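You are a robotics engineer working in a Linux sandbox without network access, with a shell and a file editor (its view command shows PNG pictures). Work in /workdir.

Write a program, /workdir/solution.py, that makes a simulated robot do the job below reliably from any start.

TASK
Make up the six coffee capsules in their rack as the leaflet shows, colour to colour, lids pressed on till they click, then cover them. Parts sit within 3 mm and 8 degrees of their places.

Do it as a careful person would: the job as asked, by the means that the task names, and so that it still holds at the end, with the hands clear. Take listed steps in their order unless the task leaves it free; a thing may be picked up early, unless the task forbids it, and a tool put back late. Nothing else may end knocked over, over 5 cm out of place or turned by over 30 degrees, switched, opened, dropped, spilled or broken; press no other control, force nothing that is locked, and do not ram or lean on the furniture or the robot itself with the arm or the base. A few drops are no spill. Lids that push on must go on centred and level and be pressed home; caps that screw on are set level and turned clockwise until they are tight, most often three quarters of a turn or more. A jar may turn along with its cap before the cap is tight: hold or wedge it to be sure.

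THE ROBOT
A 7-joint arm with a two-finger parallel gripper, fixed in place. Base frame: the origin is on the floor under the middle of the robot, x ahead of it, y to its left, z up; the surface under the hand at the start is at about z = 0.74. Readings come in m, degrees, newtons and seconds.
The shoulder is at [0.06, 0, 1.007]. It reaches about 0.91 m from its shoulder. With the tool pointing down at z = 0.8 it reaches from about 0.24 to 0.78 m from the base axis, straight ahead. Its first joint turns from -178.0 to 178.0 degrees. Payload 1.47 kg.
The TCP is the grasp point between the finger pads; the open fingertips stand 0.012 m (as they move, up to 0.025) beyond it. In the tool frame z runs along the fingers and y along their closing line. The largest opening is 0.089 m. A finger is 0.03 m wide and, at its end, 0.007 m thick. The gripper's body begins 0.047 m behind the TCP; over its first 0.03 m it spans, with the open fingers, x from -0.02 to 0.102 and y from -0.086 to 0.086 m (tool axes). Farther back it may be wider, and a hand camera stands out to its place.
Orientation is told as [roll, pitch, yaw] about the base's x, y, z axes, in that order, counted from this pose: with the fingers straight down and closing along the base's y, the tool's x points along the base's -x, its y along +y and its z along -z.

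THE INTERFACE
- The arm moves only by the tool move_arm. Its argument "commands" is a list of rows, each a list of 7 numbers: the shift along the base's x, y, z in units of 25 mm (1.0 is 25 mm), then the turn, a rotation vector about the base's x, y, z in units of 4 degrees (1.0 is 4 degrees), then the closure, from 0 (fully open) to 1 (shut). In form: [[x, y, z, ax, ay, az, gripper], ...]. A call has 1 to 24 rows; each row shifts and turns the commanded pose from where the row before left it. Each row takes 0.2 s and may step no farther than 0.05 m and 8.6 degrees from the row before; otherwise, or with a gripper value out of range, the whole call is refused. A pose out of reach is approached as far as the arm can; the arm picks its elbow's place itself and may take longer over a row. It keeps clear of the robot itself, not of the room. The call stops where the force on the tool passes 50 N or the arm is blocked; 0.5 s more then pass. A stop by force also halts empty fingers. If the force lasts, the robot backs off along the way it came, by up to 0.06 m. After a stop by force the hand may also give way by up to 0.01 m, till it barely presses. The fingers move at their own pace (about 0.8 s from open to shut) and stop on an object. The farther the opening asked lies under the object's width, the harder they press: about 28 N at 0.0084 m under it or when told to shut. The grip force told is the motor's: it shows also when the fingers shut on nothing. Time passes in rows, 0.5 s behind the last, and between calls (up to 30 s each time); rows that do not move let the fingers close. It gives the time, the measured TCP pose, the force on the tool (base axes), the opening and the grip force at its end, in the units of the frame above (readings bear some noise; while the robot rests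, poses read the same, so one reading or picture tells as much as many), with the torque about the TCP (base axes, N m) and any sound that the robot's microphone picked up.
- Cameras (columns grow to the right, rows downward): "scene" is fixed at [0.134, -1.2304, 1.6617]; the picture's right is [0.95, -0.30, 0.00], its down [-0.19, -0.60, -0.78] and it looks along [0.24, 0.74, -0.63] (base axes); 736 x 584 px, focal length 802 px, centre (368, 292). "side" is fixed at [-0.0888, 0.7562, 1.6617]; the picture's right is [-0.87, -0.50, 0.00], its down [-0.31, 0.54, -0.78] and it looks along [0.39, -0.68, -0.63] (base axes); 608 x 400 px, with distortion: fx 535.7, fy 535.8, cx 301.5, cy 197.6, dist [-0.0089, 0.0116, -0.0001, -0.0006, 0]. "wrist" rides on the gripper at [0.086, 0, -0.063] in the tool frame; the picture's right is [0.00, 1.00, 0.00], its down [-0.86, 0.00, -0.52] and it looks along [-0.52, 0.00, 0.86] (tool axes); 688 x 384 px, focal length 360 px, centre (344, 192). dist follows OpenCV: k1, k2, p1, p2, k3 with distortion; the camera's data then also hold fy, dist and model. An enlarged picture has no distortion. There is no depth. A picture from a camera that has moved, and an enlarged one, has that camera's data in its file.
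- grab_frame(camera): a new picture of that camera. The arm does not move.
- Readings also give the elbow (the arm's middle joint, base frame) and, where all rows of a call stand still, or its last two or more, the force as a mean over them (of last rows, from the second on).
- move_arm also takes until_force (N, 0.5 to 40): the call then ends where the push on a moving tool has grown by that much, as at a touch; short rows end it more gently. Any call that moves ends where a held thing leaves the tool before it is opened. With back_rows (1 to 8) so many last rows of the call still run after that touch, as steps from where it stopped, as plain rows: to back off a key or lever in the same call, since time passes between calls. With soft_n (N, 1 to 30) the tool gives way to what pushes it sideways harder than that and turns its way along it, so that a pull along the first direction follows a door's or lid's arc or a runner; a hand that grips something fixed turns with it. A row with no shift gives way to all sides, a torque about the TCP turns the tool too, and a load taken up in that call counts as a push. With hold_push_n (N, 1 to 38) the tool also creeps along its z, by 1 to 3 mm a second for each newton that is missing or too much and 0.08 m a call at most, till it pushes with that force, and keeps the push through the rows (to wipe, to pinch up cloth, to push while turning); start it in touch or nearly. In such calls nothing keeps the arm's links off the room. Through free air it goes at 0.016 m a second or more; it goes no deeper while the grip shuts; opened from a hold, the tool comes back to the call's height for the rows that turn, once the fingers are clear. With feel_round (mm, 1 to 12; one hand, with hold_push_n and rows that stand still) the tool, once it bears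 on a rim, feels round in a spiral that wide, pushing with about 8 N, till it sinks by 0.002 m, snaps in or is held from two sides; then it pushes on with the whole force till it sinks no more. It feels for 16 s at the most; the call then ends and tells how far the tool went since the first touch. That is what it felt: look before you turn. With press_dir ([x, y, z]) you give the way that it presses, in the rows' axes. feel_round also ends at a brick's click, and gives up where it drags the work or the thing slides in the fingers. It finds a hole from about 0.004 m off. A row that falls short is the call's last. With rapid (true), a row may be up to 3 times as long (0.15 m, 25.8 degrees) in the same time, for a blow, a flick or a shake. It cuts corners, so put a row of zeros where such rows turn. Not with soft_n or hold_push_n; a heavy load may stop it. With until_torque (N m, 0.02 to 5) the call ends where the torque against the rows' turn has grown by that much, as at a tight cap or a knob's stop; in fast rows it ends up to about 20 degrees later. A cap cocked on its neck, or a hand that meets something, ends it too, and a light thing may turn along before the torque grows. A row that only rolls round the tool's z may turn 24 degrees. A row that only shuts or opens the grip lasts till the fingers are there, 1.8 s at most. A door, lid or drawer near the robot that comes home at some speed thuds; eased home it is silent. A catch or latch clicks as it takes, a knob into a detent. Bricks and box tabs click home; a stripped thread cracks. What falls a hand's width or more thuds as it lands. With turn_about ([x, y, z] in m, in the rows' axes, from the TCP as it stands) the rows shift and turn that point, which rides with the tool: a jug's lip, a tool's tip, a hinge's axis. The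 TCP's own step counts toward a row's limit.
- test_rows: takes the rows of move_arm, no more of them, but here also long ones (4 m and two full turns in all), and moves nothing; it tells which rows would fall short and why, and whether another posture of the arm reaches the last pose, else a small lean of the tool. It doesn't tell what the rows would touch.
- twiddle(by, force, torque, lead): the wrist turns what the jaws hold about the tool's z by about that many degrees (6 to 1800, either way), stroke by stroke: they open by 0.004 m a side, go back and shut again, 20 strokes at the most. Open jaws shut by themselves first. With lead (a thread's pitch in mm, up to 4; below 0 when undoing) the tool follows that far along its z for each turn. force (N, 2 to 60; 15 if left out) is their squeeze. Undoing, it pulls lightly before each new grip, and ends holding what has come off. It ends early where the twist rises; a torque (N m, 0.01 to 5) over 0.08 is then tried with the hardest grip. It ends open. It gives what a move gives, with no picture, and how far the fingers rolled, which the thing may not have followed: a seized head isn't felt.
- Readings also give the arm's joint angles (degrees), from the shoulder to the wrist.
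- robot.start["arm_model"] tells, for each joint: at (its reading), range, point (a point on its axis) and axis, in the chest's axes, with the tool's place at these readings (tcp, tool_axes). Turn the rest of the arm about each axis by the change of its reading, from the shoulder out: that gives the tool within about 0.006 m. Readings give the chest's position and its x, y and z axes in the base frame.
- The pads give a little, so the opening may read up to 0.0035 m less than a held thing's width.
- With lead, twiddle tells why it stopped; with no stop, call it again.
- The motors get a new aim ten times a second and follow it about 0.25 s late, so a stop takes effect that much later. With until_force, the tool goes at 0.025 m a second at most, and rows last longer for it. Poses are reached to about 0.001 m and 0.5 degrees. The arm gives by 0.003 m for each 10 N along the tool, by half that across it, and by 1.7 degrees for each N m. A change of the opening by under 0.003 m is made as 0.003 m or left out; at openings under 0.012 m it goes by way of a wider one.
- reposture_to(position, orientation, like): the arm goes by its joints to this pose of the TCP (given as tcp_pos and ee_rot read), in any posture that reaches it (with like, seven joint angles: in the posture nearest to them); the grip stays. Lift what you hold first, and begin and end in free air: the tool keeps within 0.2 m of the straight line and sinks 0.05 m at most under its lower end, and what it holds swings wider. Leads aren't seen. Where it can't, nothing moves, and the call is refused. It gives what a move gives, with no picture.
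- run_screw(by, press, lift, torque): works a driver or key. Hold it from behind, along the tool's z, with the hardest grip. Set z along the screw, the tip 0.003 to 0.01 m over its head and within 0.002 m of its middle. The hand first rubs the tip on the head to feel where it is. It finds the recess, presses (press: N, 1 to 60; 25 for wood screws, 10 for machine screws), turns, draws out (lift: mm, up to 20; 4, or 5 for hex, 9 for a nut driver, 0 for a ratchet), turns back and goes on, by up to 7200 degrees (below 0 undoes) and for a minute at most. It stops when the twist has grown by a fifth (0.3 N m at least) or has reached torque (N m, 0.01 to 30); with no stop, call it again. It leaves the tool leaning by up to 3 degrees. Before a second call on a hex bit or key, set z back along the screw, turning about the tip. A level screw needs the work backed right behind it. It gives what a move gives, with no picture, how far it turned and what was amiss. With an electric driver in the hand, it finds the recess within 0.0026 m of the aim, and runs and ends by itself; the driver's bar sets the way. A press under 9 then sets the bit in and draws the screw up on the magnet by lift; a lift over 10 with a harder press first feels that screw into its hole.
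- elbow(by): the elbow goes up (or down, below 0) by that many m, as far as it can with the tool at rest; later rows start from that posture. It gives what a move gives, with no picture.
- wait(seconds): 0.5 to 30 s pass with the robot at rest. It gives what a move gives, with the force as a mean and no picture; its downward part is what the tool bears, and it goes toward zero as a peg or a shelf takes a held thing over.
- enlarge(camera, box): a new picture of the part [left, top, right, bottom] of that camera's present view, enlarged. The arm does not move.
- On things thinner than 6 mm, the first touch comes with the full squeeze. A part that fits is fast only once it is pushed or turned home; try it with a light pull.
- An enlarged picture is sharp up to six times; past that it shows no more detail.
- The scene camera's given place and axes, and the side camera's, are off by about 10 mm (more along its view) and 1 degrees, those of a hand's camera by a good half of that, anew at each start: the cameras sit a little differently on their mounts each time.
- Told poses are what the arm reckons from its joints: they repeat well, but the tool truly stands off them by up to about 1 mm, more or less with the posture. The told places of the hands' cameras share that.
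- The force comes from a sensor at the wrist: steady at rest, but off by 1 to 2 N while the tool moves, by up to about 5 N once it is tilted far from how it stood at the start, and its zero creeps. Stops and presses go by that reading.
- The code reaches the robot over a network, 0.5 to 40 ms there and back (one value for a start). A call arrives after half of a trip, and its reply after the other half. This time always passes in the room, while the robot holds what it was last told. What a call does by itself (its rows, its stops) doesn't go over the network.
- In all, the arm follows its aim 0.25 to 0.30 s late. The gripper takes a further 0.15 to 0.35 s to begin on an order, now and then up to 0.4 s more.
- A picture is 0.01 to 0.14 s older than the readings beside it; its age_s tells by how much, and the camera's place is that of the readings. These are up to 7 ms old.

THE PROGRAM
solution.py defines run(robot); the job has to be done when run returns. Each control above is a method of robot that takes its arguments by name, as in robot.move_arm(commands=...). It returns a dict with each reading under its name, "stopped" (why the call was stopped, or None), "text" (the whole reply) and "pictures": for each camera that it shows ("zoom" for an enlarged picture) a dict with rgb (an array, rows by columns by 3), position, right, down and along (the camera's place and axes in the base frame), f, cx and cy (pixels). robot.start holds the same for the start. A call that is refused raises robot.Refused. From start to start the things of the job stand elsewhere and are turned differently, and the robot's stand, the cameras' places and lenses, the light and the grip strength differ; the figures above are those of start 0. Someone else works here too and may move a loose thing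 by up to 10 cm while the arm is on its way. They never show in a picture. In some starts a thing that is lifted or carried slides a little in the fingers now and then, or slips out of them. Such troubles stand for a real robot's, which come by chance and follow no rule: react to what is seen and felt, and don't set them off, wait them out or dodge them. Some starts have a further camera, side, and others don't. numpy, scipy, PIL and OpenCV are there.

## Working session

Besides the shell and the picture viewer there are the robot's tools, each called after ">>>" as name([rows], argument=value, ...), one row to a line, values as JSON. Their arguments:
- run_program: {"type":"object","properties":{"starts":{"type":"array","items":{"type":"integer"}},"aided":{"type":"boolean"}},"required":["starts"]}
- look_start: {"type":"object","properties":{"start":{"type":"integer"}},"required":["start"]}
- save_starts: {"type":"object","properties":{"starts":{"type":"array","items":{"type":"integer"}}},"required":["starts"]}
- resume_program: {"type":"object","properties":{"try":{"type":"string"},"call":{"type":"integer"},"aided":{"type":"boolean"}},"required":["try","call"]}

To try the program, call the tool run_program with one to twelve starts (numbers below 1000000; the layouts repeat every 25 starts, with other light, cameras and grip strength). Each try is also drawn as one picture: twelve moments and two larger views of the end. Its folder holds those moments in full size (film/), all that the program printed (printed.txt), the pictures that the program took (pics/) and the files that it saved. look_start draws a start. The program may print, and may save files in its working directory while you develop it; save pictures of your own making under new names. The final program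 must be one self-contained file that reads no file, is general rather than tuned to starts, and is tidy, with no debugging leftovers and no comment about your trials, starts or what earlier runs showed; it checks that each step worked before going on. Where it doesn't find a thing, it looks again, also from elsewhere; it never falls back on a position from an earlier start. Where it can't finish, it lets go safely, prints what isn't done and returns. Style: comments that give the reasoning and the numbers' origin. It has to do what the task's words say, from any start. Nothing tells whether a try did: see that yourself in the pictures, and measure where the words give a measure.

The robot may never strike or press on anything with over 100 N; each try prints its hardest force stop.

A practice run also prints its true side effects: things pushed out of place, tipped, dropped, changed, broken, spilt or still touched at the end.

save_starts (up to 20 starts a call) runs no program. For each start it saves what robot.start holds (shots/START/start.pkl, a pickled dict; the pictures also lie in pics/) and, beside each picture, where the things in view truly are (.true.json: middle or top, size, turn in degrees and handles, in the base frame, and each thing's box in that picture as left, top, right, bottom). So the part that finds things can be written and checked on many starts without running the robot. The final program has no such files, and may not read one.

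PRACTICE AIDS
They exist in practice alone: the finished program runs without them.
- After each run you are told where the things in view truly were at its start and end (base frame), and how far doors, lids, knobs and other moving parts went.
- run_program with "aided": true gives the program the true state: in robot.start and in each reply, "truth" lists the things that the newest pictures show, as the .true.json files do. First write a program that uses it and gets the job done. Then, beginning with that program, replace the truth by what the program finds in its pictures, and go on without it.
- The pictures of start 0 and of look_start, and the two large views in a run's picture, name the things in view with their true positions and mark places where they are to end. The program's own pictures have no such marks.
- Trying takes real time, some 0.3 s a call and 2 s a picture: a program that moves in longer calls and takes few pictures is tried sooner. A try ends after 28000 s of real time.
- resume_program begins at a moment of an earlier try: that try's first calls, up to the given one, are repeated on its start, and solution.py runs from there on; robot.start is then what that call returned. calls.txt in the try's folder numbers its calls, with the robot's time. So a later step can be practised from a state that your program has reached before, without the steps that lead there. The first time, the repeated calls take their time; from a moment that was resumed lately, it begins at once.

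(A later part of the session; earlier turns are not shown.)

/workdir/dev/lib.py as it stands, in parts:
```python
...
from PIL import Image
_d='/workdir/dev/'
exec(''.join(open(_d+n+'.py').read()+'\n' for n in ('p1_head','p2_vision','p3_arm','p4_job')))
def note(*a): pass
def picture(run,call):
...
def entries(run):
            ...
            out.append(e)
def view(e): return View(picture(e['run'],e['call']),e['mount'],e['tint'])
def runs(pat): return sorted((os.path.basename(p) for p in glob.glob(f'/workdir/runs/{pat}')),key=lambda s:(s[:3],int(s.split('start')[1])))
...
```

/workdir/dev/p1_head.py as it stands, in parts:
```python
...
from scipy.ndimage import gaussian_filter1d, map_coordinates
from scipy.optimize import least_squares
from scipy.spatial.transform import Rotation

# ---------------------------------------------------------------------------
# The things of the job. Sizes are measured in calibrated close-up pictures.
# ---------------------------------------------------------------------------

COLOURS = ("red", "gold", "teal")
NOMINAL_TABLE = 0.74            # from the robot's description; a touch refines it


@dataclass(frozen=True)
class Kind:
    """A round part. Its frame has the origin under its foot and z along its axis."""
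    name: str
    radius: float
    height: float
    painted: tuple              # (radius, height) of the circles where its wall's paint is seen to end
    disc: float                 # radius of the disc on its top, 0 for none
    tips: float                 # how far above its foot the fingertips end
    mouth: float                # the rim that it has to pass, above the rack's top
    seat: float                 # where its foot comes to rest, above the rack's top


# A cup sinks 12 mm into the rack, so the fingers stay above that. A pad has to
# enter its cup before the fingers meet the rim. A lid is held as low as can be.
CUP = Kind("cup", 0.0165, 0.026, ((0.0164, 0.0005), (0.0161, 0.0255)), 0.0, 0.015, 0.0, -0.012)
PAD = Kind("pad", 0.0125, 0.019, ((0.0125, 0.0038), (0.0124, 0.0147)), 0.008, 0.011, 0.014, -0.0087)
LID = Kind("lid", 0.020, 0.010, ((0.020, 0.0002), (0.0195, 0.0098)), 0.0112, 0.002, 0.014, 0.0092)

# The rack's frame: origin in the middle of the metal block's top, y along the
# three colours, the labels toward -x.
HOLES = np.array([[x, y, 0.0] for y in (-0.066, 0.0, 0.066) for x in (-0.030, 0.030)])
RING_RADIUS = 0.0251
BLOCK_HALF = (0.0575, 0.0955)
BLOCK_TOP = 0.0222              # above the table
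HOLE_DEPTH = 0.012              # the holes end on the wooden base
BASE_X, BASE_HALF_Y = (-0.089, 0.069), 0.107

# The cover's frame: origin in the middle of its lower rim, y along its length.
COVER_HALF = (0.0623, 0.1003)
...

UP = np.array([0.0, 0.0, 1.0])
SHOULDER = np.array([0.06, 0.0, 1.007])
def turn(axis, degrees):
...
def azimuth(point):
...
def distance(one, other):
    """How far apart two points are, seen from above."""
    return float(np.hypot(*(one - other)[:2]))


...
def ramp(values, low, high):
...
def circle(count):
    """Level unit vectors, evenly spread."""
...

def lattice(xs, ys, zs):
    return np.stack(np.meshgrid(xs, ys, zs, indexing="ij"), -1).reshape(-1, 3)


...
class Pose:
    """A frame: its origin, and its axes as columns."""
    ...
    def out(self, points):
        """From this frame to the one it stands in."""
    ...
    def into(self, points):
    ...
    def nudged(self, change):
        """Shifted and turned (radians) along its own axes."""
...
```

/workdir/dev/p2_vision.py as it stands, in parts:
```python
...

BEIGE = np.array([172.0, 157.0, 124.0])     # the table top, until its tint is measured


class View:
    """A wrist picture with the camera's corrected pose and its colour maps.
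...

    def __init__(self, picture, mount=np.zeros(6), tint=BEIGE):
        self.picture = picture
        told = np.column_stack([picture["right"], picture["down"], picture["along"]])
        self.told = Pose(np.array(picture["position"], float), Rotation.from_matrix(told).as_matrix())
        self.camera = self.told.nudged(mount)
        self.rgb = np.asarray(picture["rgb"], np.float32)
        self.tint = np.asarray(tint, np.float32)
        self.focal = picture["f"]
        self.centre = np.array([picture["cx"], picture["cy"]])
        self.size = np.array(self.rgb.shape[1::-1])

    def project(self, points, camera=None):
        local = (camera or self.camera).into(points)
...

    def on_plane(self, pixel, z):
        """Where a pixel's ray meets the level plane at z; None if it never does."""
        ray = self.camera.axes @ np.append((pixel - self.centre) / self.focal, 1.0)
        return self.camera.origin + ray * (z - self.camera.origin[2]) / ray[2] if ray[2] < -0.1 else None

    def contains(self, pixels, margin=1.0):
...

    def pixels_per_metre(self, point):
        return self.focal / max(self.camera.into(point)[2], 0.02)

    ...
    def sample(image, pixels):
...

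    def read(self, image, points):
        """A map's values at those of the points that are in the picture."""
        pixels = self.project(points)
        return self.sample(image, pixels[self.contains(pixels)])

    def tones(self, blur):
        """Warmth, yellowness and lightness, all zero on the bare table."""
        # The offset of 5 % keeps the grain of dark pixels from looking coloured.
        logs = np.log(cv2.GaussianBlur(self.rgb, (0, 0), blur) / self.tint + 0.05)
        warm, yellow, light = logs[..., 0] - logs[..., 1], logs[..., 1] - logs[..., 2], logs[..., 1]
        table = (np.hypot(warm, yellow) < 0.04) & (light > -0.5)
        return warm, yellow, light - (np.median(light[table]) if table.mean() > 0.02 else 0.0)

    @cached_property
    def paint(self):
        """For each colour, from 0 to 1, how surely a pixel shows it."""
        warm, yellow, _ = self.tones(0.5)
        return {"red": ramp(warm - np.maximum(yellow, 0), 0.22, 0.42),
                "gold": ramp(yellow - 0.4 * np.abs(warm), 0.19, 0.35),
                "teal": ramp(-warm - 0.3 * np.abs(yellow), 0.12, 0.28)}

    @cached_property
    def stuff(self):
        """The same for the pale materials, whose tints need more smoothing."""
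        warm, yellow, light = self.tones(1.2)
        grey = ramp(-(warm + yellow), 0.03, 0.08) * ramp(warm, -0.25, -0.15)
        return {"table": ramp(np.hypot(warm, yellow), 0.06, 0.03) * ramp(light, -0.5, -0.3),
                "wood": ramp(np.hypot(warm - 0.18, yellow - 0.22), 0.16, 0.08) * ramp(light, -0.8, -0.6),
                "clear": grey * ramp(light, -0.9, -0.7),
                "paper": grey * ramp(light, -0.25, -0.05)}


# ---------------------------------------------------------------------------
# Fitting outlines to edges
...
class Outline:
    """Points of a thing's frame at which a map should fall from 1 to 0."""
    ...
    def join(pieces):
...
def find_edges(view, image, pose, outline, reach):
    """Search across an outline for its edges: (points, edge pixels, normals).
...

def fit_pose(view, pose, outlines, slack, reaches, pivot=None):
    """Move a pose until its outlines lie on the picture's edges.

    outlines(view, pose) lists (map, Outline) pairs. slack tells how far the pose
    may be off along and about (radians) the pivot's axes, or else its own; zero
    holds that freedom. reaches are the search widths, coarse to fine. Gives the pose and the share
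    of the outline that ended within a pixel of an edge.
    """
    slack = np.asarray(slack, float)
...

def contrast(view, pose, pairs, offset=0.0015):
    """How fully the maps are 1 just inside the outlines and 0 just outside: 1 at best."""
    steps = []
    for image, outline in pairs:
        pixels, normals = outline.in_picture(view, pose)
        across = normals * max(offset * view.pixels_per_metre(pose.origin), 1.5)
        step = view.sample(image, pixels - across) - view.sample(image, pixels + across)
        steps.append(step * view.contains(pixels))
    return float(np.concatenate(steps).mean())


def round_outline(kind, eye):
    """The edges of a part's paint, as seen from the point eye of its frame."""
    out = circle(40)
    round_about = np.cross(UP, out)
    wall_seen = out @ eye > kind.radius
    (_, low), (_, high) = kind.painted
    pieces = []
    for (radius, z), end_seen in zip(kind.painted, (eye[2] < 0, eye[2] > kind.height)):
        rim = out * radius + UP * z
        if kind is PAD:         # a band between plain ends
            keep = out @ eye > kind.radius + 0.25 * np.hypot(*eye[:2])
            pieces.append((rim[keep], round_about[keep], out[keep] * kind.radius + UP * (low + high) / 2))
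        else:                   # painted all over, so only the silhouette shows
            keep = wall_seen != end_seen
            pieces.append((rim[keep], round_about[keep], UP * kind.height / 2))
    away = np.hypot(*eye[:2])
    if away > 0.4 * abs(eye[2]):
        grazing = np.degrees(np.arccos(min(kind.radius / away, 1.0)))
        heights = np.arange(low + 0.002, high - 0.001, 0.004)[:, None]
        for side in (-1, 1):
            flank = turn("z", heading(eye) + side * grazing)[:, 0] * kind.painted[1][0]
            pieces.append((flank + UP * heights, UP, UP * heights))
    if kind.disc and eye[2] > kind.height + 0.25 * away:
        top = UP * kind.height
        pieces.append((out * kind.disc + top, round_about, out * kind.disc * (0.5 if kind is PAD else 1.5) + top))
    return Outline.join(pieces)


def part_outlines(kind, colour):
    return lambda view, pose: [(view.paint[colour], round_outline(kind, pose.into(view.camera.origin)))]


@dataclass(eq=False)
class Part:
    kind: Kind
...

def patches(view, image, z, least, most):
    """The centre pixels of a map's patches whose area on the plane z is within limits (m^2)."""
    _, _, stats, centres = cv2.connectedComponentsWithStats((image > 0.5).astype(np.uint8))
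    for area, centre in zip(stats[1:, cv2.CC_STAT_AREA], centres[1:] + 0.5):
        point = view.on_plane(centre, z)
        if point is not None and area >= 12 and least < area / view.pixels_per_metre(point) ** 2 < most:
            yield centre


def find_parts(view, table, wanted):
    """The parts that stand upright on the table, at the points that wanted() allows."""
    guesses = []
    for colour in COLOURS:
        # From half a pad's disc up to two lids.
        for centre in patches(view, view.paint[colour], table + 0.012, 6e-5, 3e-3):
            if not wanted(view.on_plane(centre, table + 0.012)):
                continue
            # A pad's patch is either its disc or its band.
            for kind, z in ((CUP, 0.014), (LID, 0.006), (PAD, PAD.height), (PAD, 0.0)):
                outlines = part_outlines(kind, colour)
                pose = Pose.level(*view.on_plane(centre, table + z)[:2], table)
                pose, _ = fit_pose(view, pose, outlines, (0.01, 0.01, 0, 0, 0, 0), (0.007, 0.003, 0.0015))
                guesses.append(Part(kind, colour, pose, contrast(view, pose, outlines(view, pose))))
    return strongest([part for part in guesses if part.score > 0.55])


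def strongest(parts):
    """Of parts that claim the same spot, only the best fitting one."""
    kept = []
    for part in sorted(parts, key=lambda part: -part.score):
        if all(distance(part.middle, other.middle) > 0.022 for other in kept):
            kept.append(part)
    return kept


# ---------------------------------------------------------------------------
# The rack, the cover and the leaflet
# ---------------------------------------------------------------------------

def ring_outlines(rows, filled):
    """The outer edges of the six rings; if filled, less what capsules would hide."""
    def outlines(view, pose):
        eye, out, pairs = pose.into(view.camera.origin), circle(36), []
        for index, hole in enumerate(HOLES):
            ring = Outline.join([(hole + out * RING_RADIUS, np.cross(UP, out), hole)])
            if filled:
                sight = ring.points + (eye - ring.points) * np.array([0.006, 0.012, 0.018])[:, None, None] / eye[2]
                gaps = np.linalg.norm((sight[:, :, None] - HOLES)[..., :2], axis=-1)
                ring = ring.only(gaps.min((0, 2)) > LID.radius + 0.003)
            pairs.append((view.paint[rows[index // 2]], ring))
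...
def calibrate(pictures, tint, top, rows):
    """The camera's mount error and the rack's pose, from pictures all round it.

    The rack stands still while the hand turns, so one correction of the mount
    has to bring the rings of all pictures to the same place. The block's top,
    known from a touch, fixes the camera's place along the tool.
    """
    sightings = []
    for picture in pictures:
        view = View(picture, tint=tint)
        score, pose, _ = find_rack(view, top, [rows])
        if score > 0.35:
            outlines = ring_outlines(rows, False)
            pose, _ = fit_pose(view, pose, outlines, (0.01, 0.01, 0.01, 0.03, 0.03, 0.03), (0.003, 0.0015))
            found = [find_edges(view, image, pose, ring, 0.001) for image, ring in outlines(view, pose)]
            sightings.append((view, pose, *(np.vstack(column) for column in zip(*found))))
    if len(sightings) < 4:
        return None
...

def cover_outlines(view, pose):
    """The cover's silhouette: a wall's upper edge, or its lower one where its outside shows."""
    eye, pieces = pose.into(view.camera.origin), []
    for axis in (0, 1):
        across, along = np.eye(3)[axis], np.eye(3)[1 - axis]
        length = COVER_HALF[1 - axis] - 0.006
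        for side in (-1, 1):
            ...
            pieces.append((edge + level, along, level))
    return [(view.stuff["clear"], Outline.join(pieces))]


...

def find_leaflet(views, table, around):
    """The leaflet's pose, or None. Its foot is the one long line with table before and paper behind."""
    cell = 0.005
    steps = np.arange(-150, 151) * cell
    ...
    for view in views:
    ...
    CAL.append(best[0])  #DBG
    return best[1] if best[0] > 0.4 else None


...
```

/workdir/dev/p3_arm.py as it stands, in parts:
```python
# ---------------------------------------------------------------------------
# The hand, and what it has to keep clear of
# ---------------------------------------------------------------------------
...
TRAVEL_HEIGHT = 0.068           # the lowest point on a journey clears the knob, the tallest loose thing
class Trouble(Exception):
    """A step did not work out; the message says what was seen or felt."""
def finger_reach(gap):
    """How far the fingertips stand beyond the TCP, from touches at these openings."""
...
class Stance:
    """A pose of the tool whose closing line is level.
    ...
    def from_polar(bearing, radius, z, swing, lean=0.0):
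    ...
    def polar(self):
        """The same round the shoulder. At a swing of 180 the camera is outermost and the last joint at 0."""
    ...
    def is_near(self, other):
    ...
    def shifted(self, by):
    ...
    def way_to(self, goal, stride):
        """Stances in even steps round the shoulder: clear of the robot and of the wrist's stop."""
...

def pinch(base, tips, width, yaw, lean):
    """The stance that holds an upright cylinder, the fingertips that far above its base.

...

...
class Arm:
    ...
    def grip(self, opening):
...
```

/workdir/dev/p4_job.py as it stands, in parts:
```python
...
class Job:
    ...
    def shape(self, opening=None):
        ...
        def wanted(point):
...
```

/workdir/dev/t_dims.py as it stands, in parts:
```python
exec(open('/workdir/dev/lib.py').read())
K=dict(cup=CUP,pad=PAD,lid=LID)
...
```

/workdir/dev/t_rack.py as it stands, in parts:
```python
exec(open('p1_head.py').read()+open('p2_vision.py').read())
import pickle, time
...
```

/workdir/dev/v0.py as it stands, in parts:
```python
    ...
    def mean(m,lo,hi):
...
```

View /tmp/a.png

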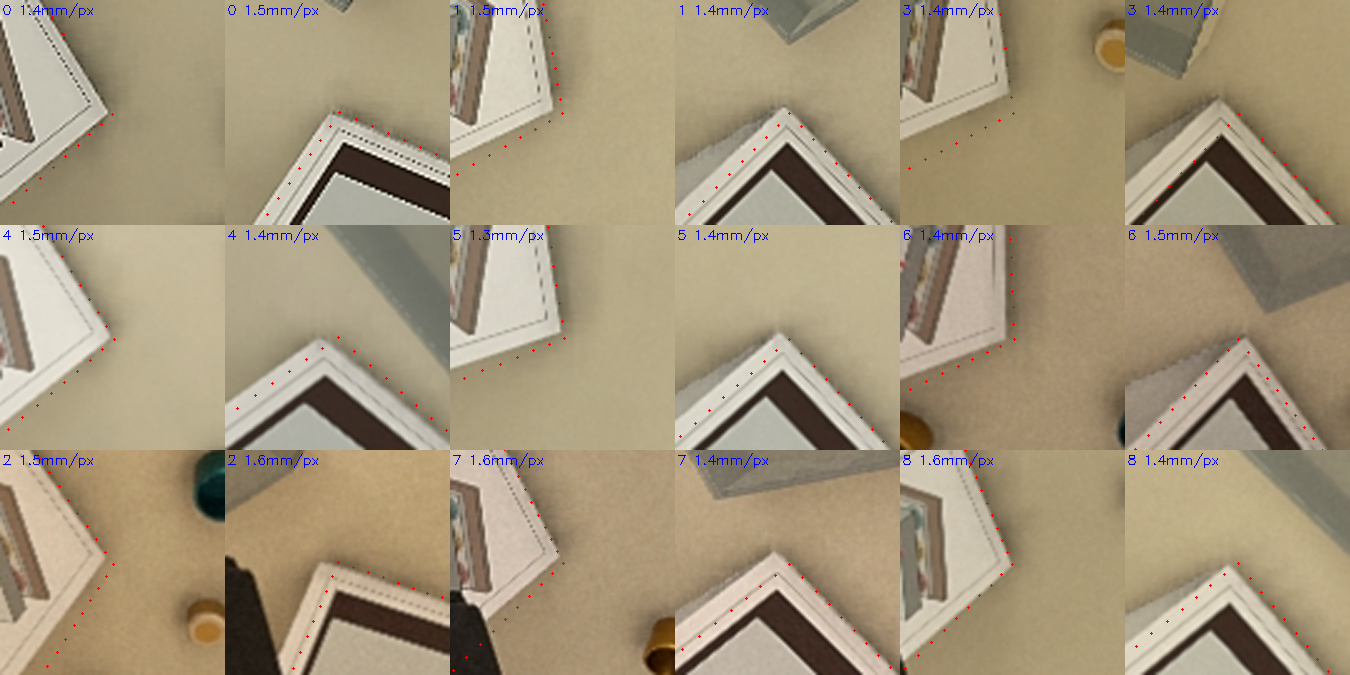

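```bash
cd /workdir/dev; mkdir -p v1 && cp p?_*.py dbg.py lib.py build.py v1/ && python3 - <<'E'
import re
s=open('p1_head.py').read()
a=s.index('from scipy.optimize'); b=s.index('UP = np.array')
s=s[:a]+'''from scipy.optimize import least_squares
from scipy.sparse import coo_matrix
from scipy.sparse.csgraph import dijkstra
from scipy.spatial import ConvexHull, cKDTree
from scipy.spatial.transform import Rotation

# ---------------------------------------------------------------------------
# The things of the job. Sizes are measured in calibrated close-up pictures.
# ---------------------------------------------------------------------------

COLOURS = ("red", "gold", "teal")
NOMINAL_TABLE = 0.74            # from the robot's description; a touch refines it

# The rack's frame: origin in the middle of the metal block's top, y along the
# three colours, the labels toward -x.
HOLES = np.array([[x, y, 0.0] for y in (-0.066, 0.0, 0.066) for x in (-0.030, 0.030)])
HOLE_RADIUS, RING_RADIUS = 0.0185, 0.0251
BLOCK_HALF = (0.0575, 0.0955)
BLOCK_TOP = 0.0222              # above the table
HOLE_DEPTH = 0.012              # the holes end on the wooden base
BASE_X, BASE_HALF_Y = (-0.089, 0.069), 0.107

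# The cover's frame: origin in the middle of its lower rim, y along its length.
COVER_HALF = (0.0623, 0.1003)
COVER_HEIGHT, KNOB_TOP = 0.0367, 0.058

# The leaflet's frame: origin in the middle of its foot, x away from the reader.
LEAFLET_HALF, LEAFLET_LENGTH, LEAFLET_SLOPE = 0.21, 0.30, np.radians(65)


@dataclass(frozen=True)
class Kind:
    """A part with a round body to grip. Its frame has the origin under its foot and z along its axis."""
    name: str
    radius: float
    body: tuple                 # the heights between which that body lies
    painted: tuple              # (radius, height) of the circles where its wall's colour is seen to end
    disc: float                 # radius of the disc on its top, 0 for none
    solids: tuple               # (radius, low, high, surface) of cylinders that look like it
    tips: float                 # how far above its foot the fingertips end
    squeeze: float              # the opening asked lies so far under its width
    mouth: float                # the rim that it has to pass, above the rack's top
    seat: float                 # where its foot comes to rest, above the rack's top

    @property
    def width(self):
        return 2 * self.radius

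    @property
    def middle(self):
        return UP * sum(self.body) / 2


# A cup sinks 12 mm into the rack, so the fingers stay above that. A pad has to
# enter its cup before the fingers meet the rim. A lid is held as low as can be.
# A squeeze of 4 mm is the gentlest that still holds, 9 mm the gripper's hardest.
CUP = Kind("cup", 0.0165, (0.0, 0.026), ((0.0164, 0.0005), (0.0161, 0.0255)), 0.0,
           ((0.0163, 0.0, 0.026, "paint"), (0.0145, 0.025, 0.0261, "hollow")),
           tips=0.015, squeeze=0.004, mouth=0.0, seat=-HOLE_DEPTH)
PAD = Kind("pad", 0.0125, (0.0, 0.019), ((0.0125, 0.0038), (0.0124, 0.0147)), 0.008,
           ((0.0125, 0.0038, 0.0147, "paint"), (0.0123, 0.002, 0.017, "paper"),
            (0.011, 0.0, 0.019, "paper"), (0.008, -0.0001, 0.0191, "paint")),
           tips=0.011, squeeze=0.004, mouth=0.014, seat=-0.0087)
LID = Kind("lid", 0.020, (0.0, 0.010), ((0.020, 0.0002), (0.0195, 0.0098)), 0.0112,
           ((0.020, 0.0, 0.010, "paint"), (0.0112, 0.009, 0.0101, "foil")),
           tips=0.002, squeeze=0.004, mouth=0.014, seat=0.0092)
COVER = Kind("cover", 0.0115, (COVER_HEIGHT, KNOB_TOP), ((0.0115, COVER_HEIGHT), (0.0113, KNOB_TOP - 0.0005)), 0.0,
             ((0.0115, COVER_HEIGHT, KNOB_TOP, "paint"),),
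             tips=COVER_HEIGHT + 0.004, squeeze=0.009, mouth=0.0, seat=-HOLE_DEPTH)

'''+s[b:]
s=s.replace('''def lattice(xs, ys, zs):
    return np.stack(np.meshgrid(xs, ys, zs, indexing="ij"), -1).reshape(-1, 3)
''','''def lattice(*axes):
    return np.stack(np.meshgrid(*axes, indexing="ij"), -1).reshape(-1, len(axes))


def outside(*excesses):
    """The distance from a solid, given how far points lie beyond each pair of its faces."""
    excess = np.stack(excesses, -1)
    return np.linalg.norm(excess.clip(0), axis=-1) + excess.max(-1).clip(max=0)


def from_box(points, low, high):
    return outside(*np.maximum(np.subtract(low, points), points - high).T)


def from_cylinder(points, radius, height):
    return outside(np.hypot(points[:, 0], points[:, 1]) - radius, np.abs(points[:, 2] - height / 2) - height / 2)
''')
s=s.replace('''    """How far apart two points are, seen from above."""
    return float(np.hypot(*(one - other)[:2]))''','''    """How far apart points are, seen from above."""
    return np.linalg.norm((one - other)[..., :2], axis=-1)''')
open('p1_head.py','w').write(s)

s=open('p2_vision.py').read()
s=s.replace('''BEIGE = np.array([172.0, 157.0, 124.0])     # the table top, until its tint is measured
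''','''BEIGE = np.array([172.0, 157.0, 124.0])     # the table top, until its tint is measured
SHADES = (*COLOURS, "wood", "pale", "dark")
''')
s=s.replace('def __init__(self, picture, mount=np.zeros(6), tint=BEIGE):\n        self.picture = picture\n','def __init__(self, picture, mount, tint, fingertip=None):\n        self.picture = picture  #DBG\n')
s=s.replace('''        self.size = np.array(self.rgb.shape[1::-1])
''','''        self.size = np.array(self.rgb.shape[1::-1])
        self.finger_row = self.size[1] if fingertip is None else self.project(fingertip)[1]
''')
s=s.replace('''    def on_plane(self, pixel, z):
        """Where a pixel's ray meets the level plane at z; None if it never does."""
        ray = self.camera.axes @ np.append((pixel - self.centre) / self.focal, 1.0)
''','''    def rays(self, pixels):
        local = np.concatenate([(pixels - self.centre) / self.focal, np.ones_like(pixels[..., :1])], -1)
        return local @ self.camera.axes.T

    def on_plane(self, pixel, z):
        """Where a pixel's ray meets the level plane at z; None if it never does."""
        ray = self.rays(pixel)
''')
s=s.replace('''    def pixels_per_metre(self, point):''','''    def shows(self, point, radius):
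        """Whether a ball lies whole in the picture, above the fingers."""
        pixel, size = self.project(point), radius * self.pixels_per_metre(point)
        return self.contains(pixel, size) and pixel[1] + size < self.finger_row

    def pixels_per_metre(self, point):''')
a=s.index('    def read(self, image, points):'); b=s.index('    def tones(self, blur):')
s=s[:a]+'''    def read(self, image, points):
        return self.sample(image, self.project(points))

'''+s[b:]
a=s.index('    @cached_property\n    def paint'); b=s.index('# ---------------------------------------------------------------------------\n# Fitting')
s=s[:a]+'''    @cached_property
    def maps(self):
        """For each paint and material, from 0 to 1, how surely a pixel shows it."""
        warm, yellow, _ = self.tones(0.5)
        maps = {"red": ramp(warm - np.maximum(yellow, 0), 0.22, 0.42),
                "gold": ramp(yellow - 0.4 * np.abs(warm), 0.19, 0.35),
                "teal": ramp(-warm - 0.3 * np.abs(yellow), 0.12, 0.28)}
        plain = np.clip(1 - sum(maps.values()), 0, 1)
        # The tints of the pale materials need more smoothing.
        warm, yellow, light = self.tones(1.2)
        wood = plain * ramp(np.hypot(warm - 0.18, yellow - 0.22), 0.16, 0.08) * ramp(light, -1.2, -0.9)
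        lit = ramp(light, -1.3, -0.9)
        grey = ramp(-(warm + yellow), 0.03, 0.08) * ramp(warm, -0.25, -0.15)
        return {**maps, "wood": wood, "pale": (plain - wood) * lit, "dark": (plain - wood) * (1 - lit),
                "table": ramp(np.hypot(warm, yellow), 0.06, 0.03) * ramp(light, -0.5, -0.3),
                "clear": grey * ramp(light, -0.9, -0.7),
                "paper": grey * ramp(light, -0.25, -0.05)}


'''+s[b:]
a=s.index('def fit_pose('); b=s.index('def contrast(')
s=s[:a]+'''def fit_pose(views, pose, outlines, slack, reaches):
    """Move a pose until its outlines lie on the pictures' edges.

    outlines(view, pose) lists (map, Outline) pairs. slack tells how far the pose
    may be off along and about (radians) its own axes; zero holds that freedom.
    reaches are the search widths, coarse to fine. Gives the pose and the share
    of the outline that ended within a pixel of an edge.
    """
    slack = np.asarray(slack, float)
    basis = np.diag(slack)[slack > 0]
    first, state, share = pose, np.zeros(len(basis)), 0.0
    for reach in reaches:
        sought = [(view, *pair) for view in views for pair in outlines(view, pose)]
        found = [(view, *find_edges(view, image, pose, outline, reach)) for view, image, outline in sought]

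        def misses(trial):
            moved = first.nudged(trial @ basis)
            return np.concatenate([((view.project(moved.out(points)) - edges) * normals).sum(1)
                                   for view, points, edges, normals in found])

        if len(misses(state)) < 8:
            return pose, 0.0
        # Gauss-Newton; an edge counts for less the farther off it is.
        tolerated = max(0.25 * reach * np.median([view.pixels_per_metre(pose.origin) for view in views]), 0.6)
        for _ in range(4):
            miss = misses(state)
            slopes = np.column_stack([(misses(state + 0.01 * unit) - miss) / 0.01 for unit in np.eye(len(state))])
            weighted = slopes.T / (1 + (miss / tolerated) ** 2)
            state = state - np.linalg.solve(weighted @ slopes + np.eye(len(state)), weighted @ miss + state)
        pose = first.nudged(state @ basis)
        visible = sum(view.contains(view.project(pose.out(outline.points))).sum() for view, _, outline in sought)
        share = (np.abs(misses(state)) < 1.0).sum() / max(visible, 1)
    return pose, share


'''+s[b:]
s=s.replace('''    """The edges of a part's paint, as seen from the point eye of its frame."""''','''    """The edges of a part's colour, as seen from the point eye of its frame."""''')
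s=s.replace("zip(kind.painted, (eye[2] < 0, eye[2] > kind.height))","zip(kind.painted, (eye[2] < low, eye[2] > high))")
s=s.replace("round_about[keep], UP * kind.height / 2))","round_about[keep], kind.middle))")
s=s.replace("if away > 0.4 * abs(eye[2]):","if away > 0.4 * abs(eye[2] - low):")
s=s.replace('''    if kind.disc and eye[2] > kind.height + 0.25 * away:
        top = UP * kind.height
''','''    top = UP * kind.body[1]
    if kind.disc and eye[2] > top[2] + 0.25 * away:
''')
a=s.index('def part_outlines('); b=s.index('def patches(')
s=s[:a]+'''def cover_outline(eye, sure):
    """The cover's silhouette: a wall's upper edge, or its lower one where its outside shows.

    A wall seen from outside is so clear that its edge is not a sure one.
    """
    pieces = []
    for axis in (0, 1):
        across, along = np.eye(3)[axis], np.eye(3)[1 - axis]
        length = COVER_HALF[1 - axis] - 0.006
        for side in (-1, 1):
            wall_seen = side * eye[axis] > COVER_HALF[axis]
            if not (sure and wall_seen):
                level = UP * (0.0 if wall_seen else COVER_HEIGHT)
                edge = side * COVER_HALF[axis] * across + np.arange(-length, length, 0.008)[:, None] * along
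                pieces.append((edge + level, along, level))
    return Outline.join(pieces)


# ---------------------------------------------------------------------------
# Parts, and finding those that stand on the table
# ---------------------------------------------------------------------------

@dataclass(eq=False)
class Part:
    kind: Kind
    colour: str                 # "wood" for the cover, by its knob
    pose: Pose
    score: float = 1.0          # how well it matched the picture
    standing: bool = True       # upright on the table, ready to be taken to its place

    def __str__(self):
        return "cover" if self.kind is COVER else f"{self.colour} {self.kind.name}"

    @property
    def sort(self):
        return self.kind, self.colour

    @property
    def middle(self):
        return self.pose.out(self.kind.middle)

    @property
    def hull(self):
        """Points on its outside, in its own frame."""
        if self.kind is not COVER:
            return np.vstack([circle(12) * self.kind.radius + UP * z for z in self.kind.body])
        # Where the cover is known by its knob alone, it may be turned any way.
        corner = circle(24) * np.hypot(*COVER_HALF)
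        rim = np.clip(corner * 2, [*np.negative(COVER_HALF), 0], [*COVER_HALF, 0]) if self.standing else corner
        return np.vstack([rim, rim + UP * COVER_HEIGHT])

    def gaps(self, points):
        """How far these points are from it."""
        local = self.pose.into(points)
        gaps = from_cylinder(local, self.kind.radius, self.kind.body[1])
        if self.kind is COVER:
            return np.minimum(gaps, from_box(local, self.hull.min(0), self.hull.max(0)))
        return gaps

    def outlines(self, view, pose):
        eye = pose.into(view.camera.origin)
        pairs = [(view.maps[self.colour], round_outline(self.kind, eye))]
        return pairs + [(view.maps["clear"], cover_outline(eye, sure=True))] if self.kind is COVER else pairs

    def is_gone_from(self, view):
        """Whether a picture shows its spot, but none of its colour there."""
        wall = self.pose.out(circle(12) * 0.7 * self.kind.radius + self.kind.middle)
        return view.shows(self.middle, self.kind.radius) and view.read(view.maps[self.colour], wall).mean() < 0.1


'''+s[b:]
a=s.index('def find_parts('); b=s.index('# ---------------------------------------------------------------------------\n# The rack, the cover')
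s=s[:a]+'''def find_parts(view, table, wanted):
    """The cups, pads and lids that stand upright on the table, at the points that wanted() allows."""
    guesses = []
    for colour in COLOURS:
        # From half a pad's disc up to two lids.
        for centre in patches(view, view.maps[colour], table + 0.012, 6e-5, 3e-3):
            if not wanted(view.on_plane(centre, table + 0.012)):
                continue
            # A pad's patch is either its disc or its band.
            for kind, z in ((CUP, 0.014), (LID, 0.006), (PAD, 0.019), (PAD, 0.0)):
                part = Part(kind, colour, Pose.level(*view.on_plane(centre, table + z)[:2], table))
                part.pose, _ = fit_pose([view], part.pose, part.outlines, (0.01, 0.01, 0, 0, 0, 0),
                                        (0.007, 0.003, 0.0015))
                part.score = contrast(view, part.pose, part.outlines(view, part.pose))
                guesses.append(part)
    found = []
    for part in sorted(guesses, key=lambda part: -part.score):
        if part.score > 0.55 and all(distance(part.middle, other.middle) > SAME_SPOT for other in found):
            found.append(part)
    return found


def find_cover(view, floor):
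    """The cover that rests at the height floor, by its wooden knob and its outline; None if it is not seen."""
    def clearness(pose, offset):
        walls = cover_outline(pose.into(view.camera.origin), sure=False)
        return contrast(view, pose, [(view.maps["clear"], walls)], offset)

    found = []
    for centre in patches(view, view.maps["wood"], floor + KNOB_TOP, 2e-4, 1.2e-3):
        knob = view.on_plane(centre, floor + KNOB_TOP - 0.008)
        guesses = [Pose.level(*knob[:2], floor, yaw) for yaw in range(0, 180, 5)]
        cover = Part(COVER, "wood", max(guesses, key=lambda pose: clearness(pose, 0.012)))
        cover.pose, _ = fit_pose([view], cover.pose, cover.outlines, (0.005, 0.005, 0, 0, 0, 0.1), (0.01, 0.005, 0.002))
        # Reflections in its top hide part of the outline, so half the contrast counts as full.
        cover.score = min(2 * clearness(cover.pose, 0.003), 1.0)
        found.append(cover)
    return max((cover for cover in found if cover.score > 0.55), key=lambda cover: cover.score, default=None)


'''+s[b:]
s=s.replace('''@dataclass(eq=False)
class Part:''','''SAME_SPOT = 0.022               # two parts on the table cannot be nearer than a pad's width


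@dataclass(eq=False)
class Part:''')
s=s.replace('# The rack, the cover and the leaflet','# The rack and the leaflet')
s=s.replace('view.paint[','view.maps[').replace('view.stuff[','view.maps[')
s=s.replace('fit_pose(view, pose, outlines,','fit_pose([view], pose, outlines,')
s=s.replace('view = View(picture, tint=tint)','view = View(picture, np.zeros(6), tint)')
a=s.index('def cover_outlines('); b=s.index('def find_leaflet(')
s=s[:a]+'''def leaflet_outlines(view, pose):
    """Its foot and the lower half of its sides."""
    rising, sideways = np.array([np.cos(LEAFLET_SLOPE), 0, np.sin(LEAFLET_SLOPE)]), np.array([0.0, 1.0, 0.0])
    foot = np.linspace(-0.95, 0.95, 30)[:, None] * LEAFLET_HALF * sideways
    spine = np.linspace(0.02, 0.5, 15)[:, None] * LEAFLET_LENGTH * rising
    sides = [(spine + side * LEAFLET_HALF * sideways, rising, spine) for side in (-1, 1)]
    return [(1 - view.maps["table"], Outline.join([(foot, sideways, foot + 0.02 * rising), *sides]))]


'''+s[b:]
s=s.replace('''    return best[1] if best[0] > 0.4 else None
''','''    if best[0] < 0.4:
        return None
    return fit_pose(views, best[1], leaflet_outlines, (0.01, 0.01, 0, 0, 0, 0.05), (0.015, 0.008, 0.004))[0]
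''')
open('p2_vision.py','w').write(s)

s=open('p3_arm.py').read()
a=s.index('def pinch('); b=s.index('# ---------------------------------------------------------------------------\n# The arm\n')
arm=s[b:]
hand=s[:a].replace('# The hand, and what it has to keep clear of','# The hand')+'''def pinch(part, yaw, lean, aside):
    """The stance that holds a standing part, that far aside from the middle of the fingers."""
    kind, tips = part.kind, part.kind.tips
    if lean:
        # Leaning fingers dip with one corner, so they take it near that corner, 2 mm above what is below.
        aside = -0.009 * min(lean / 20, 1)
        tips = kind.body[0] + 0.002 + (0.015 + aside) * np.sin(np.radians(lean))
    stance = Stance(part.pose.out(UP * tips), yaw, lean)
    return stance.shifted(-stance.pose.axes @ [aside, 0, finger_reach(kind.width)])


def clasp(part, yaw, lean, aside, overlap):
    """The stance in which the fingers reach that far over the flanks of a part, however it lies."""
    stance = Stance(part.middle, yaw, lean)
    flank = np.ptp(part.kind.body) / 2 * abs(stance.pose.axes[:, 2] @ part.pose.axes[:, 2])
    return stance.shifted(-stance.pose.axes @ [aside, 0, finger_reach(part.kind.width) + flank - overlap])


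def righting_lean(held):
    """The lean at which a thing, held as it is, comes upright."""
    axis = held.axes[:, 2]
    return float(np.degrees(np.arctan2(axis[0], -axis[2])))


def upright(held, foot, yaw):
    """The stance in which a thing, held as it is, stands upright with its foot at that point."""
    stance = Stance(foot, yaw, righting_lean(held))
    return stance.shifted(-stance.pose.axes @ held.origin)
'''
open('p3_hand.py','w').write(hand)
open('p6_arm.py','w').write(arm)
E
rm p3_arm.py; mv p4_job.py p7_job.py
cat > p4_scene.py <<'E'
# ---------------------------------------------------------------------------
# What is known of the table
# ---------------------------------------------------------------------------

@dataclass(eq=False)
class Place:
    """Where one part belongs; spot is in the rack's frame."""
    kind: Kind
    colour: str
    spot: np.ndarray
    filled: bool = False
    clicked: bool = False

    @property
    def sort(self):
        return self.kind, self.colour


class Scene:
    def __init__(self, rack, rows):
        self.table = NOMINAL_TABLE
        self.rack, self.rows = rack, rows
        self.leaflet = self.field = None
        self.loose = []                         # the parts that are not in their places yet
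        # In the leaflet's order. A row's far hole comes first, so that no part passes over a finished one.
        self.places = [Place(kind, rows[index // 2], HOLES[index])
                       for kind in (CUP, PAD, LID) for index in (1, 3, 5, 0, 2, 4)]
        self.places.append(Place(COVER, "wood", np.zeros(3)))

    # -- The parts -------------------------------------------------------------

    def open_places(self, sort):
        return [place for place in self.places if place.sort == sort and not place.filled]

    def waiting(self, sort):
        """The loose parts of a kind and colour; if more seem to be there than can be, the surest."""
        parts = sorted((part for part in self.loose if part.sort == sort), key=lambda part: -part.score)
        return parts[:len(self.open_places(sort))]

    def lacks(self, sort):
        return len(self.waiting(sort)) < len(self.open_places(sort))

    def seated(self, place):
        """The part as it would sit in that place."""
        return Part(place.kind, place.colour, self.rack @ Pose.level(*place.spot[:2], place.kind.seat))

    @property
    def placed(self):
        return [self.seated(place) for place in self.places if place.filled]

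    def update(self, view, seen):
        """Take over the standing parts that a picture shows, and forget those that it shows to be gone."""
        self.loose = [part for part in self.loose if not part.is_gone_from(view)]
        for part in seen:
            rivals = [other for other in self.loose if distance(part.middle, other.middle) < SAME_SPOT]
            # What was examined from three sides, or told from another kind more surely, is known better.
            if all(other.standing and (other.sort == part.sort or other.score < part.score) for other in rivals):
                self.loose = [part] + [other for other in self.loose if other not in rivals]

    def admit(self, part):
        """Take over a part that has been examined: it may have come to rest in its place by itself."""
        self.loose = [other for other in self.loose
                      if other.colour != part.colour or np.linalg.norm(other.middle - part.middle) > SAME_SPOT / 2]
        for place in self.open_places(part.sort):
            # The task's 3 mm and 8 degrees. What is in a cup is seen less well, and cannot be mended anyway.
            off, tilt = (0.006, 25) if part.kind is PAD else (0.003, 8)
            if np.linalg.norm(part.middle - self.seated(place).middle) < off and part.pose.tilt < tilt:
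                place.filled = True
                return
        part.standing = part.pose.tilt < 8 and abs(part.middle[2] - part.kind.middle[2] - self.table) < 0.003
        if part.standing:
            part.pose = Pose.level(*part.middle[:2], self.table)
        self.loose.append(part)

    # -- The table top ---------------------------------------------------------

    def mark_field(self):
        """Wherever things stand, and between them, there is table."""
        corners = self.rack.out(lattice(BASE_X, (-BASE_HALF_Y, BASE_HALF_Y), [0.0]))
        self.field = ConvexHull(np.vstack([corners, *(part.pose.out(part.hull) for part in self.loose)])[:, :2])

    def within_field(self, points):
        """How far points lie inside the field's border."""
        return -(points[..., :2] @ self.field.equations[:, :2].T + self.field.equations[:, 2]).max(-1)

    def ground(self, cell):
        """Points on the table, over the field and a little beyond."""
        spans = [np.arange(low - 0.1, high + 0.1, cell) for low, high in zip(self.field.min_bound, self.field.max_bound)]
        points = lattice(*spans, [self.table])
        return points[self.within_field(points) > -0.1]

    def is_in_front(self, point):
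        """Whether a part could be there: within reach, and not where the leaflet is."""
        x, y, _ = self.leaflet.into(point) if self.leaflet else (-1, 0, 0)
        return distance(point, SHOULDER) < 0.92 and (x < 0 or abs(y) > LEAFLET_HALF)

    def is_open_table(self, point):
        x, y, _ = self.rack.into(point)
        return self.is_in_front(point) and not (BASE_X[0] < x < BASE_X[1] and abs(y) < BASE_HALF_Y)

    # -- Keeping clear ---------------------------------------------------------

    def gaps(self, points, besides=None):
        """How far each point is from anything but the table top and the part besides."""
        local = self.rack.into(points)
        # The robot's column is some 0.13 thick.
        gaps = [distance(points, SHOULDER) - 0.09,
                from_box(local, (BASE_X[0], -BASE_HALF_Y, -1), (BASE_X[1], BASE_HALF_Y, -HOLE_DEPTH)),
                from_box(local, (-BLOCK_HALF[0], -BLOCK_HALF[1], -1), (*BLOCK_HALF, 0))]
        gaps += [part.gaps(points) for part in self.loose + self.placed if part is not besides]
        if self.leaflet:
            x, y, z = self.leaflet.into(points).T
            sine, cosine = np.sin(LEAFLET_SLOPE), np.cos(LEAFLET_SLOPE)
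            gaps.append(outside(z * cosine - x * sine, np.abs(y) - LEAFLET_HALF, z - LEAFLET_LENGTH * sine) - 0.003)
        return np.min(gaps, axis=0)

    def room(self, stances, shape, besides=None):
        """The least gap of a shape in the tool frame at these stances; below zero if one is out of reach."""
        if not all(stance.reachable for stance in stances):
            return -1.0
        return self.gaps(np.vstack([stance.pose.out(shape) for stance in stances]), besides).min()

    def route(self, start, goal, shape):
        """The corners of a clear way: up, across and down; if need be higher, or nearer the robot."""
        def room_between(here, there):
            return self.room([here, *here.way_to(there, 0.015)], shape)

        hang = max(end.point[2] - end.pose.out(shape)[:, 2].min() for end in (start, goal))
        lowest = max(start.point[2], goal.point[2], self.table + TRAVEL_HEIGHT + hang)
        inner = min(start.polar[1], goal.polar[1])
        # No leg needs more room than the end that it touches has.
        ends = [min(self.gaps(end.pose.out(shape)).min(), 0.015) - 0.002 for end in (start, goal)]
        for rise in (0.0, 0.04, 0.1, 0.2):
            for widest in (np.inf, inner, max(inner - 0.1, 0.3)):
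                corners = [Stance.from_polar(bearing, min(radius, widest), lowest + rise, swing, lean)
                           for bearing, radius, _, swing, lean in (start.polar, goal.polar)] + [goal]
                legs = [leg for leg in zip([start] + corners, corners, (ends[0], max(min(ends), 0.0), ends[1]))
                        if not leg[0].is_near(leg[1])]
                if all(room_between(here, there) >= needed for here, there, needed in legs):
                    return [there for _, there, _ in legs]
        raise Trouble("there is no clear way")

    def track(self, start, goal, part):
        """Stances from start to goal that carry a part over bare table as far as can be.

        What falls on the table stays upright. What falls on other things tips
        over, and in a wrong cup or off the table it is lost.
        """
        cell = 0.012
        ground = self.ground(cell)
        risk = 0.15 + ramp(self.gaps(ground) - part.kind.radius, 0.02, 0.0)
        risk += 3 * ramp(self.within_field(ground), 0.02, -0.02)
        risk += 3 * ramp(distance(ground, SHOULDER), *np.add(max(start.polar[1], goal.polar[1], 0.66), (0.0, 0.02)))
        for place in self.places:
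            if place.kind is part.kind and place not in self.open_places(part.sort):
                risk += 3 * ramp(distance(ground, self.rack.out(place.spot)), 0.04, 0.02)

        one, other = cKDTree(ground).query_pairs(2.3 * cell, output_type="ndarray").T
        costs = distance(ground[one], ground[other]) * (risk[one] + risk[other])
        first, last = (distance(ground, end.point).argmin() for end in (start, goal))
        _, nexts = dijkstra(coo_matrix((costs, (one, other)), shape=[len(ground)] * 2).tocsr(),
                            directed=False, indices=last, return_predecessors=True)
        nodes = [first]
        while nexts[nodes[-1]] >= 0:
            nodes.append(nexts[nodes[-1]])

        path = np.vstack([start.point, gaussian_filter1d(ground[nodes], 0.7, axis=0, mode="nearest")[1:-1], goal.point])
        gone = np.append(0, np.cumsum(distance(path[1:], path[:-1]) + 1e-9))
        stances = []
        for share in np.linspace(0, 1, int(gone[-1] / 0.027) + 2)[1:]:
            _, _, z, swing, lean = start.polar + (goal.polar - start.polar) * share
            point = np.array([*(np.interp(share * gone[-1], gone, path[:, k]) for k in (0, 1)), z])
            stances.append(Stance(point, azimuth(point) + swing, lean))
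        return stances
E
cat > p5_stray.py <<'E'
# ---------------------------------------------------------------------------
# Parts in any pose: pictures are compared with what the scene should look like
# ---------------------------------------------------------------------------

def allowing(*shades):
    return np.isin(SHADES, shades).astype(np.float32)


def surfaces(part):
    """For each of a part's solids, the shades that it may show."""
    shades = {"paint": [part.colour], "hollow": [part.colour, "dark"], "paper": ["wood", "pale"], "foil": ["pale", "dark"]}
    return np.array([allowing(*shades[surface]) for *_, surface in part.kind.solids])


def cast(part, eyes, rays, grown=0.0):
    """How far along each ray a part is met (infinite for a miss), and which of its solids."""
    (x, y, z), (dx, dy, dz) = part.pose.into(eyes).T, (rays @ part.pose.axes + 1e-9).T
    steep = dx * dx + dy * dy
    nearest = -(x * dx + y * dy) / steep
    passing = (x + nearest * dx) ** 2 + (y + nearest * dy) ** 2
    depths = []
    for radius, low, high, _ in part.kind.solids:
        chord = np.sqrt(np.maximum((radius + grown) ** 2 - passing, 0) / steep)
        ends = (low - grown - z) / dz, (high + grown - z) / dz
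        enters, leaves = np.maximum(nearest - chord, np.minimum(*ends)), np.minimum(nearest + chord, np.maximum(*ends))
        depths.append(np.where(enters < leaves, enters, np.inf))
    solid = np.argmin(depths, axis=0)
    # A ray goes on into a cup's mouth, far enough to meet a pad in it.
    hollow = np.array([surface == "hollow" for *_, surface in part.kind.solids])
    return np.min(depths, axis=0) + 0.008 * hollow[solid], solid


def backdrop(scene, eyes, rays):
    """What the known things put at the end of each ray: how far it is, and the shades that it may show."""
    eye, ray = scene.rack.into(eyes), rays @ scene.rack.axes
    depth = eye[:, 2] / np.maximum(-ray[:, 2], 1e-6)
    top, base = (eye + ray * (depth * (1 + below / eye[:, 2]))[:, None] for below in (0.0, HOLE_DEPTH))
    from_hole = distance(top[:, None], HOLES).min(1)
    on_block = (np.abs(top[:, :2]) < BLOCK_HALF).all(1)
    on_label = ~on_block & (BASE_X[0] < base[:, 0]) & (base[:, 0] < -BLOCK_HALF[0]) & (np.abs(base[:, 1]) < BASE_HALF_Y)
    printed = on_label | (on_block & (from_hole > HOLE_RADIUS) & (from_hole < RING_RADIUS + 0.001))
    row = np.abs(np.where(on_label, base[:, 1], top[:, 1])[:, None] - HOLES[::2, 1]).argmin(1)
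    shades = allowing("pale", "dark") + printed[:, None] * np.array([allowing(colour) for colour in scene.rows])[row]
    depth[~on_block | (from_hole < HOLE_RADIUS)] = np.inf
    for part in scene.placed + [part for part in scene.loose if part in scene.waiting(part.sort)]:
        met, solid = cast(part, eyes, rays)
        nearer = met < depth
        depth[nearer], shades[nearer] = met[nearer], surfaces(part)[solid[nearer]]
    return depth, shades


def unexplained(view, scene, colour):
    """A map of where a picture shows a colour that nothing known accounts for."""
    columns, rows = (np.arange(1.0, size, 2) for size in view.size)
    pixels = lattice(rows, columns)[:, ::-1]
    _, shades = backdrop(scene, np.tile(view.camera.origin, (len(pixels), 1)), view.rays(pixels))
    known = np.maximum(shades[:, SHADES.index(colour)], pixels[:, 1] > view.finger_row).reshape(len(rows), -1)
    known = cv2.resize(cv2.dilate(known, np.ones((3, 3))), tuple(view.size.tolist()))
    return cv2.morphologyEx((view.maps[colour] * (1 - known)).astype(np.float32), cv2.MORPH_OPEN, np.ones((3, 3)))


class Evidence:
    """The rays of some pictures that pass a point: what each shows, and what the scene has it show."""

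    def __init__(self, views, scene, around):
        eyes, rays, seen = [], [], []
        offsets = lattice(*[np.arange(-0.036, 0.036, 0.0012)] * 2)
        offsets = offsets[np.hypot(*offsets.T) < 0.036]
        for view in views:
            pixels = view.project(around) + offsets * view.pixels_per_metre(around)
            pixels = pixels[view.contains(pixels) & (pixels[:, 1] < view.finger_row)]
            eyes.append(np.tile(view.camera.origin, (len(pixels), 1)))
            rays.append(view.rays(pixels))
            seen.append(np.column_stack([view.sample(view.maps[shade], pixels) for shade in SHADES]))
        self.eyes, self.rays, self.seen = np.vstack(eyes), np.vstack(rays), np.vstack(seen)
        self.depth, self.expected = backdrop(scene, self.eyes, self.rays)

    def changes(self, part):
        """The rays that a part would take over, and how their shades would change."""
        met, solid = cast(part, self.eyes, self.rays)
        taken = met < self.depth
        return taken, surfaces(part)[solid[taken]] - self.expected[taken]

    def gain(self, part):
        """By how many rays the pictures agree better with the part there."""
        taken, change = self.changes(part)
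        return float((self.seen[taken] * change).sum())

    def score(self, part):
        """That gain as a share of what it could be, less for more of the part's colour just round it."""
        taken, change = self.changes(part)
        around = np.isfinite(cast(part, self.eyes, self.rays, grown=0.004)[0]) & ~taken
        surplus = (self.seen * (1 - self.expected))[around, SHADES.index(part.colour)].sum()
        telling = (change[:, :4] > 0).any(1).sum()
        return (self.gain(part) - surplus) / max(telling, 100)


def mouth_shows(views, pose):
    """Above zero if a cup in this pose looks open at its top, below zero if at its foot.

    Light and shade vary across the open end, and hardly at all across the closed one.
    """
    face = np.vstack([circle(count) * radius for count, radius in ((6, 0.004), (12, 0.008), (20, 0.012))])
    verdict = 0.0
    for view in views:
        sight = pose.into(view.camera.origin) - CUP.middle
        facing = sight[2] / np.linalg.norm(sight)
        light = np.log(view.read(view.rgb, pose.out(face + UP * CUP.body[int(facing > 0)])).max(1) + 5)
        if abs(facing) > 0.2:
            verdict += facing * (min(np.ptp(np.percentile(light, (10, 90))), 0.8) - 0.4)
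    return verdict


def find_stray(views, scene, sort, around):
    """The pose in which a part of that sort best explains the pictures near a point, and how well."""
    kind, colour = sort
    # Its middle is about where the unexplained colour of all pictures comes together.
    steps = np.arange(-0.03, 0.031, 0.003)
    points = lattice(around[0] + steps, around[1] + steps, scene.table + np.arange(0.005, 0.08, 0.003))
    heat = sum(view.read(cv2.GaussianBlur(unexplained(view, scene, colour), (0, 0),
                                          0.6 * kind.radius * view.pixels_per_metre(around)), points) for view in views)
    middle = points[heat.argmax()]
    evidence = Evidence(views, scene, middle)

    def placed(centre):
        return Part(kind, colour, centre @ Pose.level(*-kind.middle), standing=False)

    def climb(centre, strides):
        """Step along and about its axes as long as that gains; a radian is about as much as its radius."""
        best = evidence.gain(placed(centre))
        for stride in strides:
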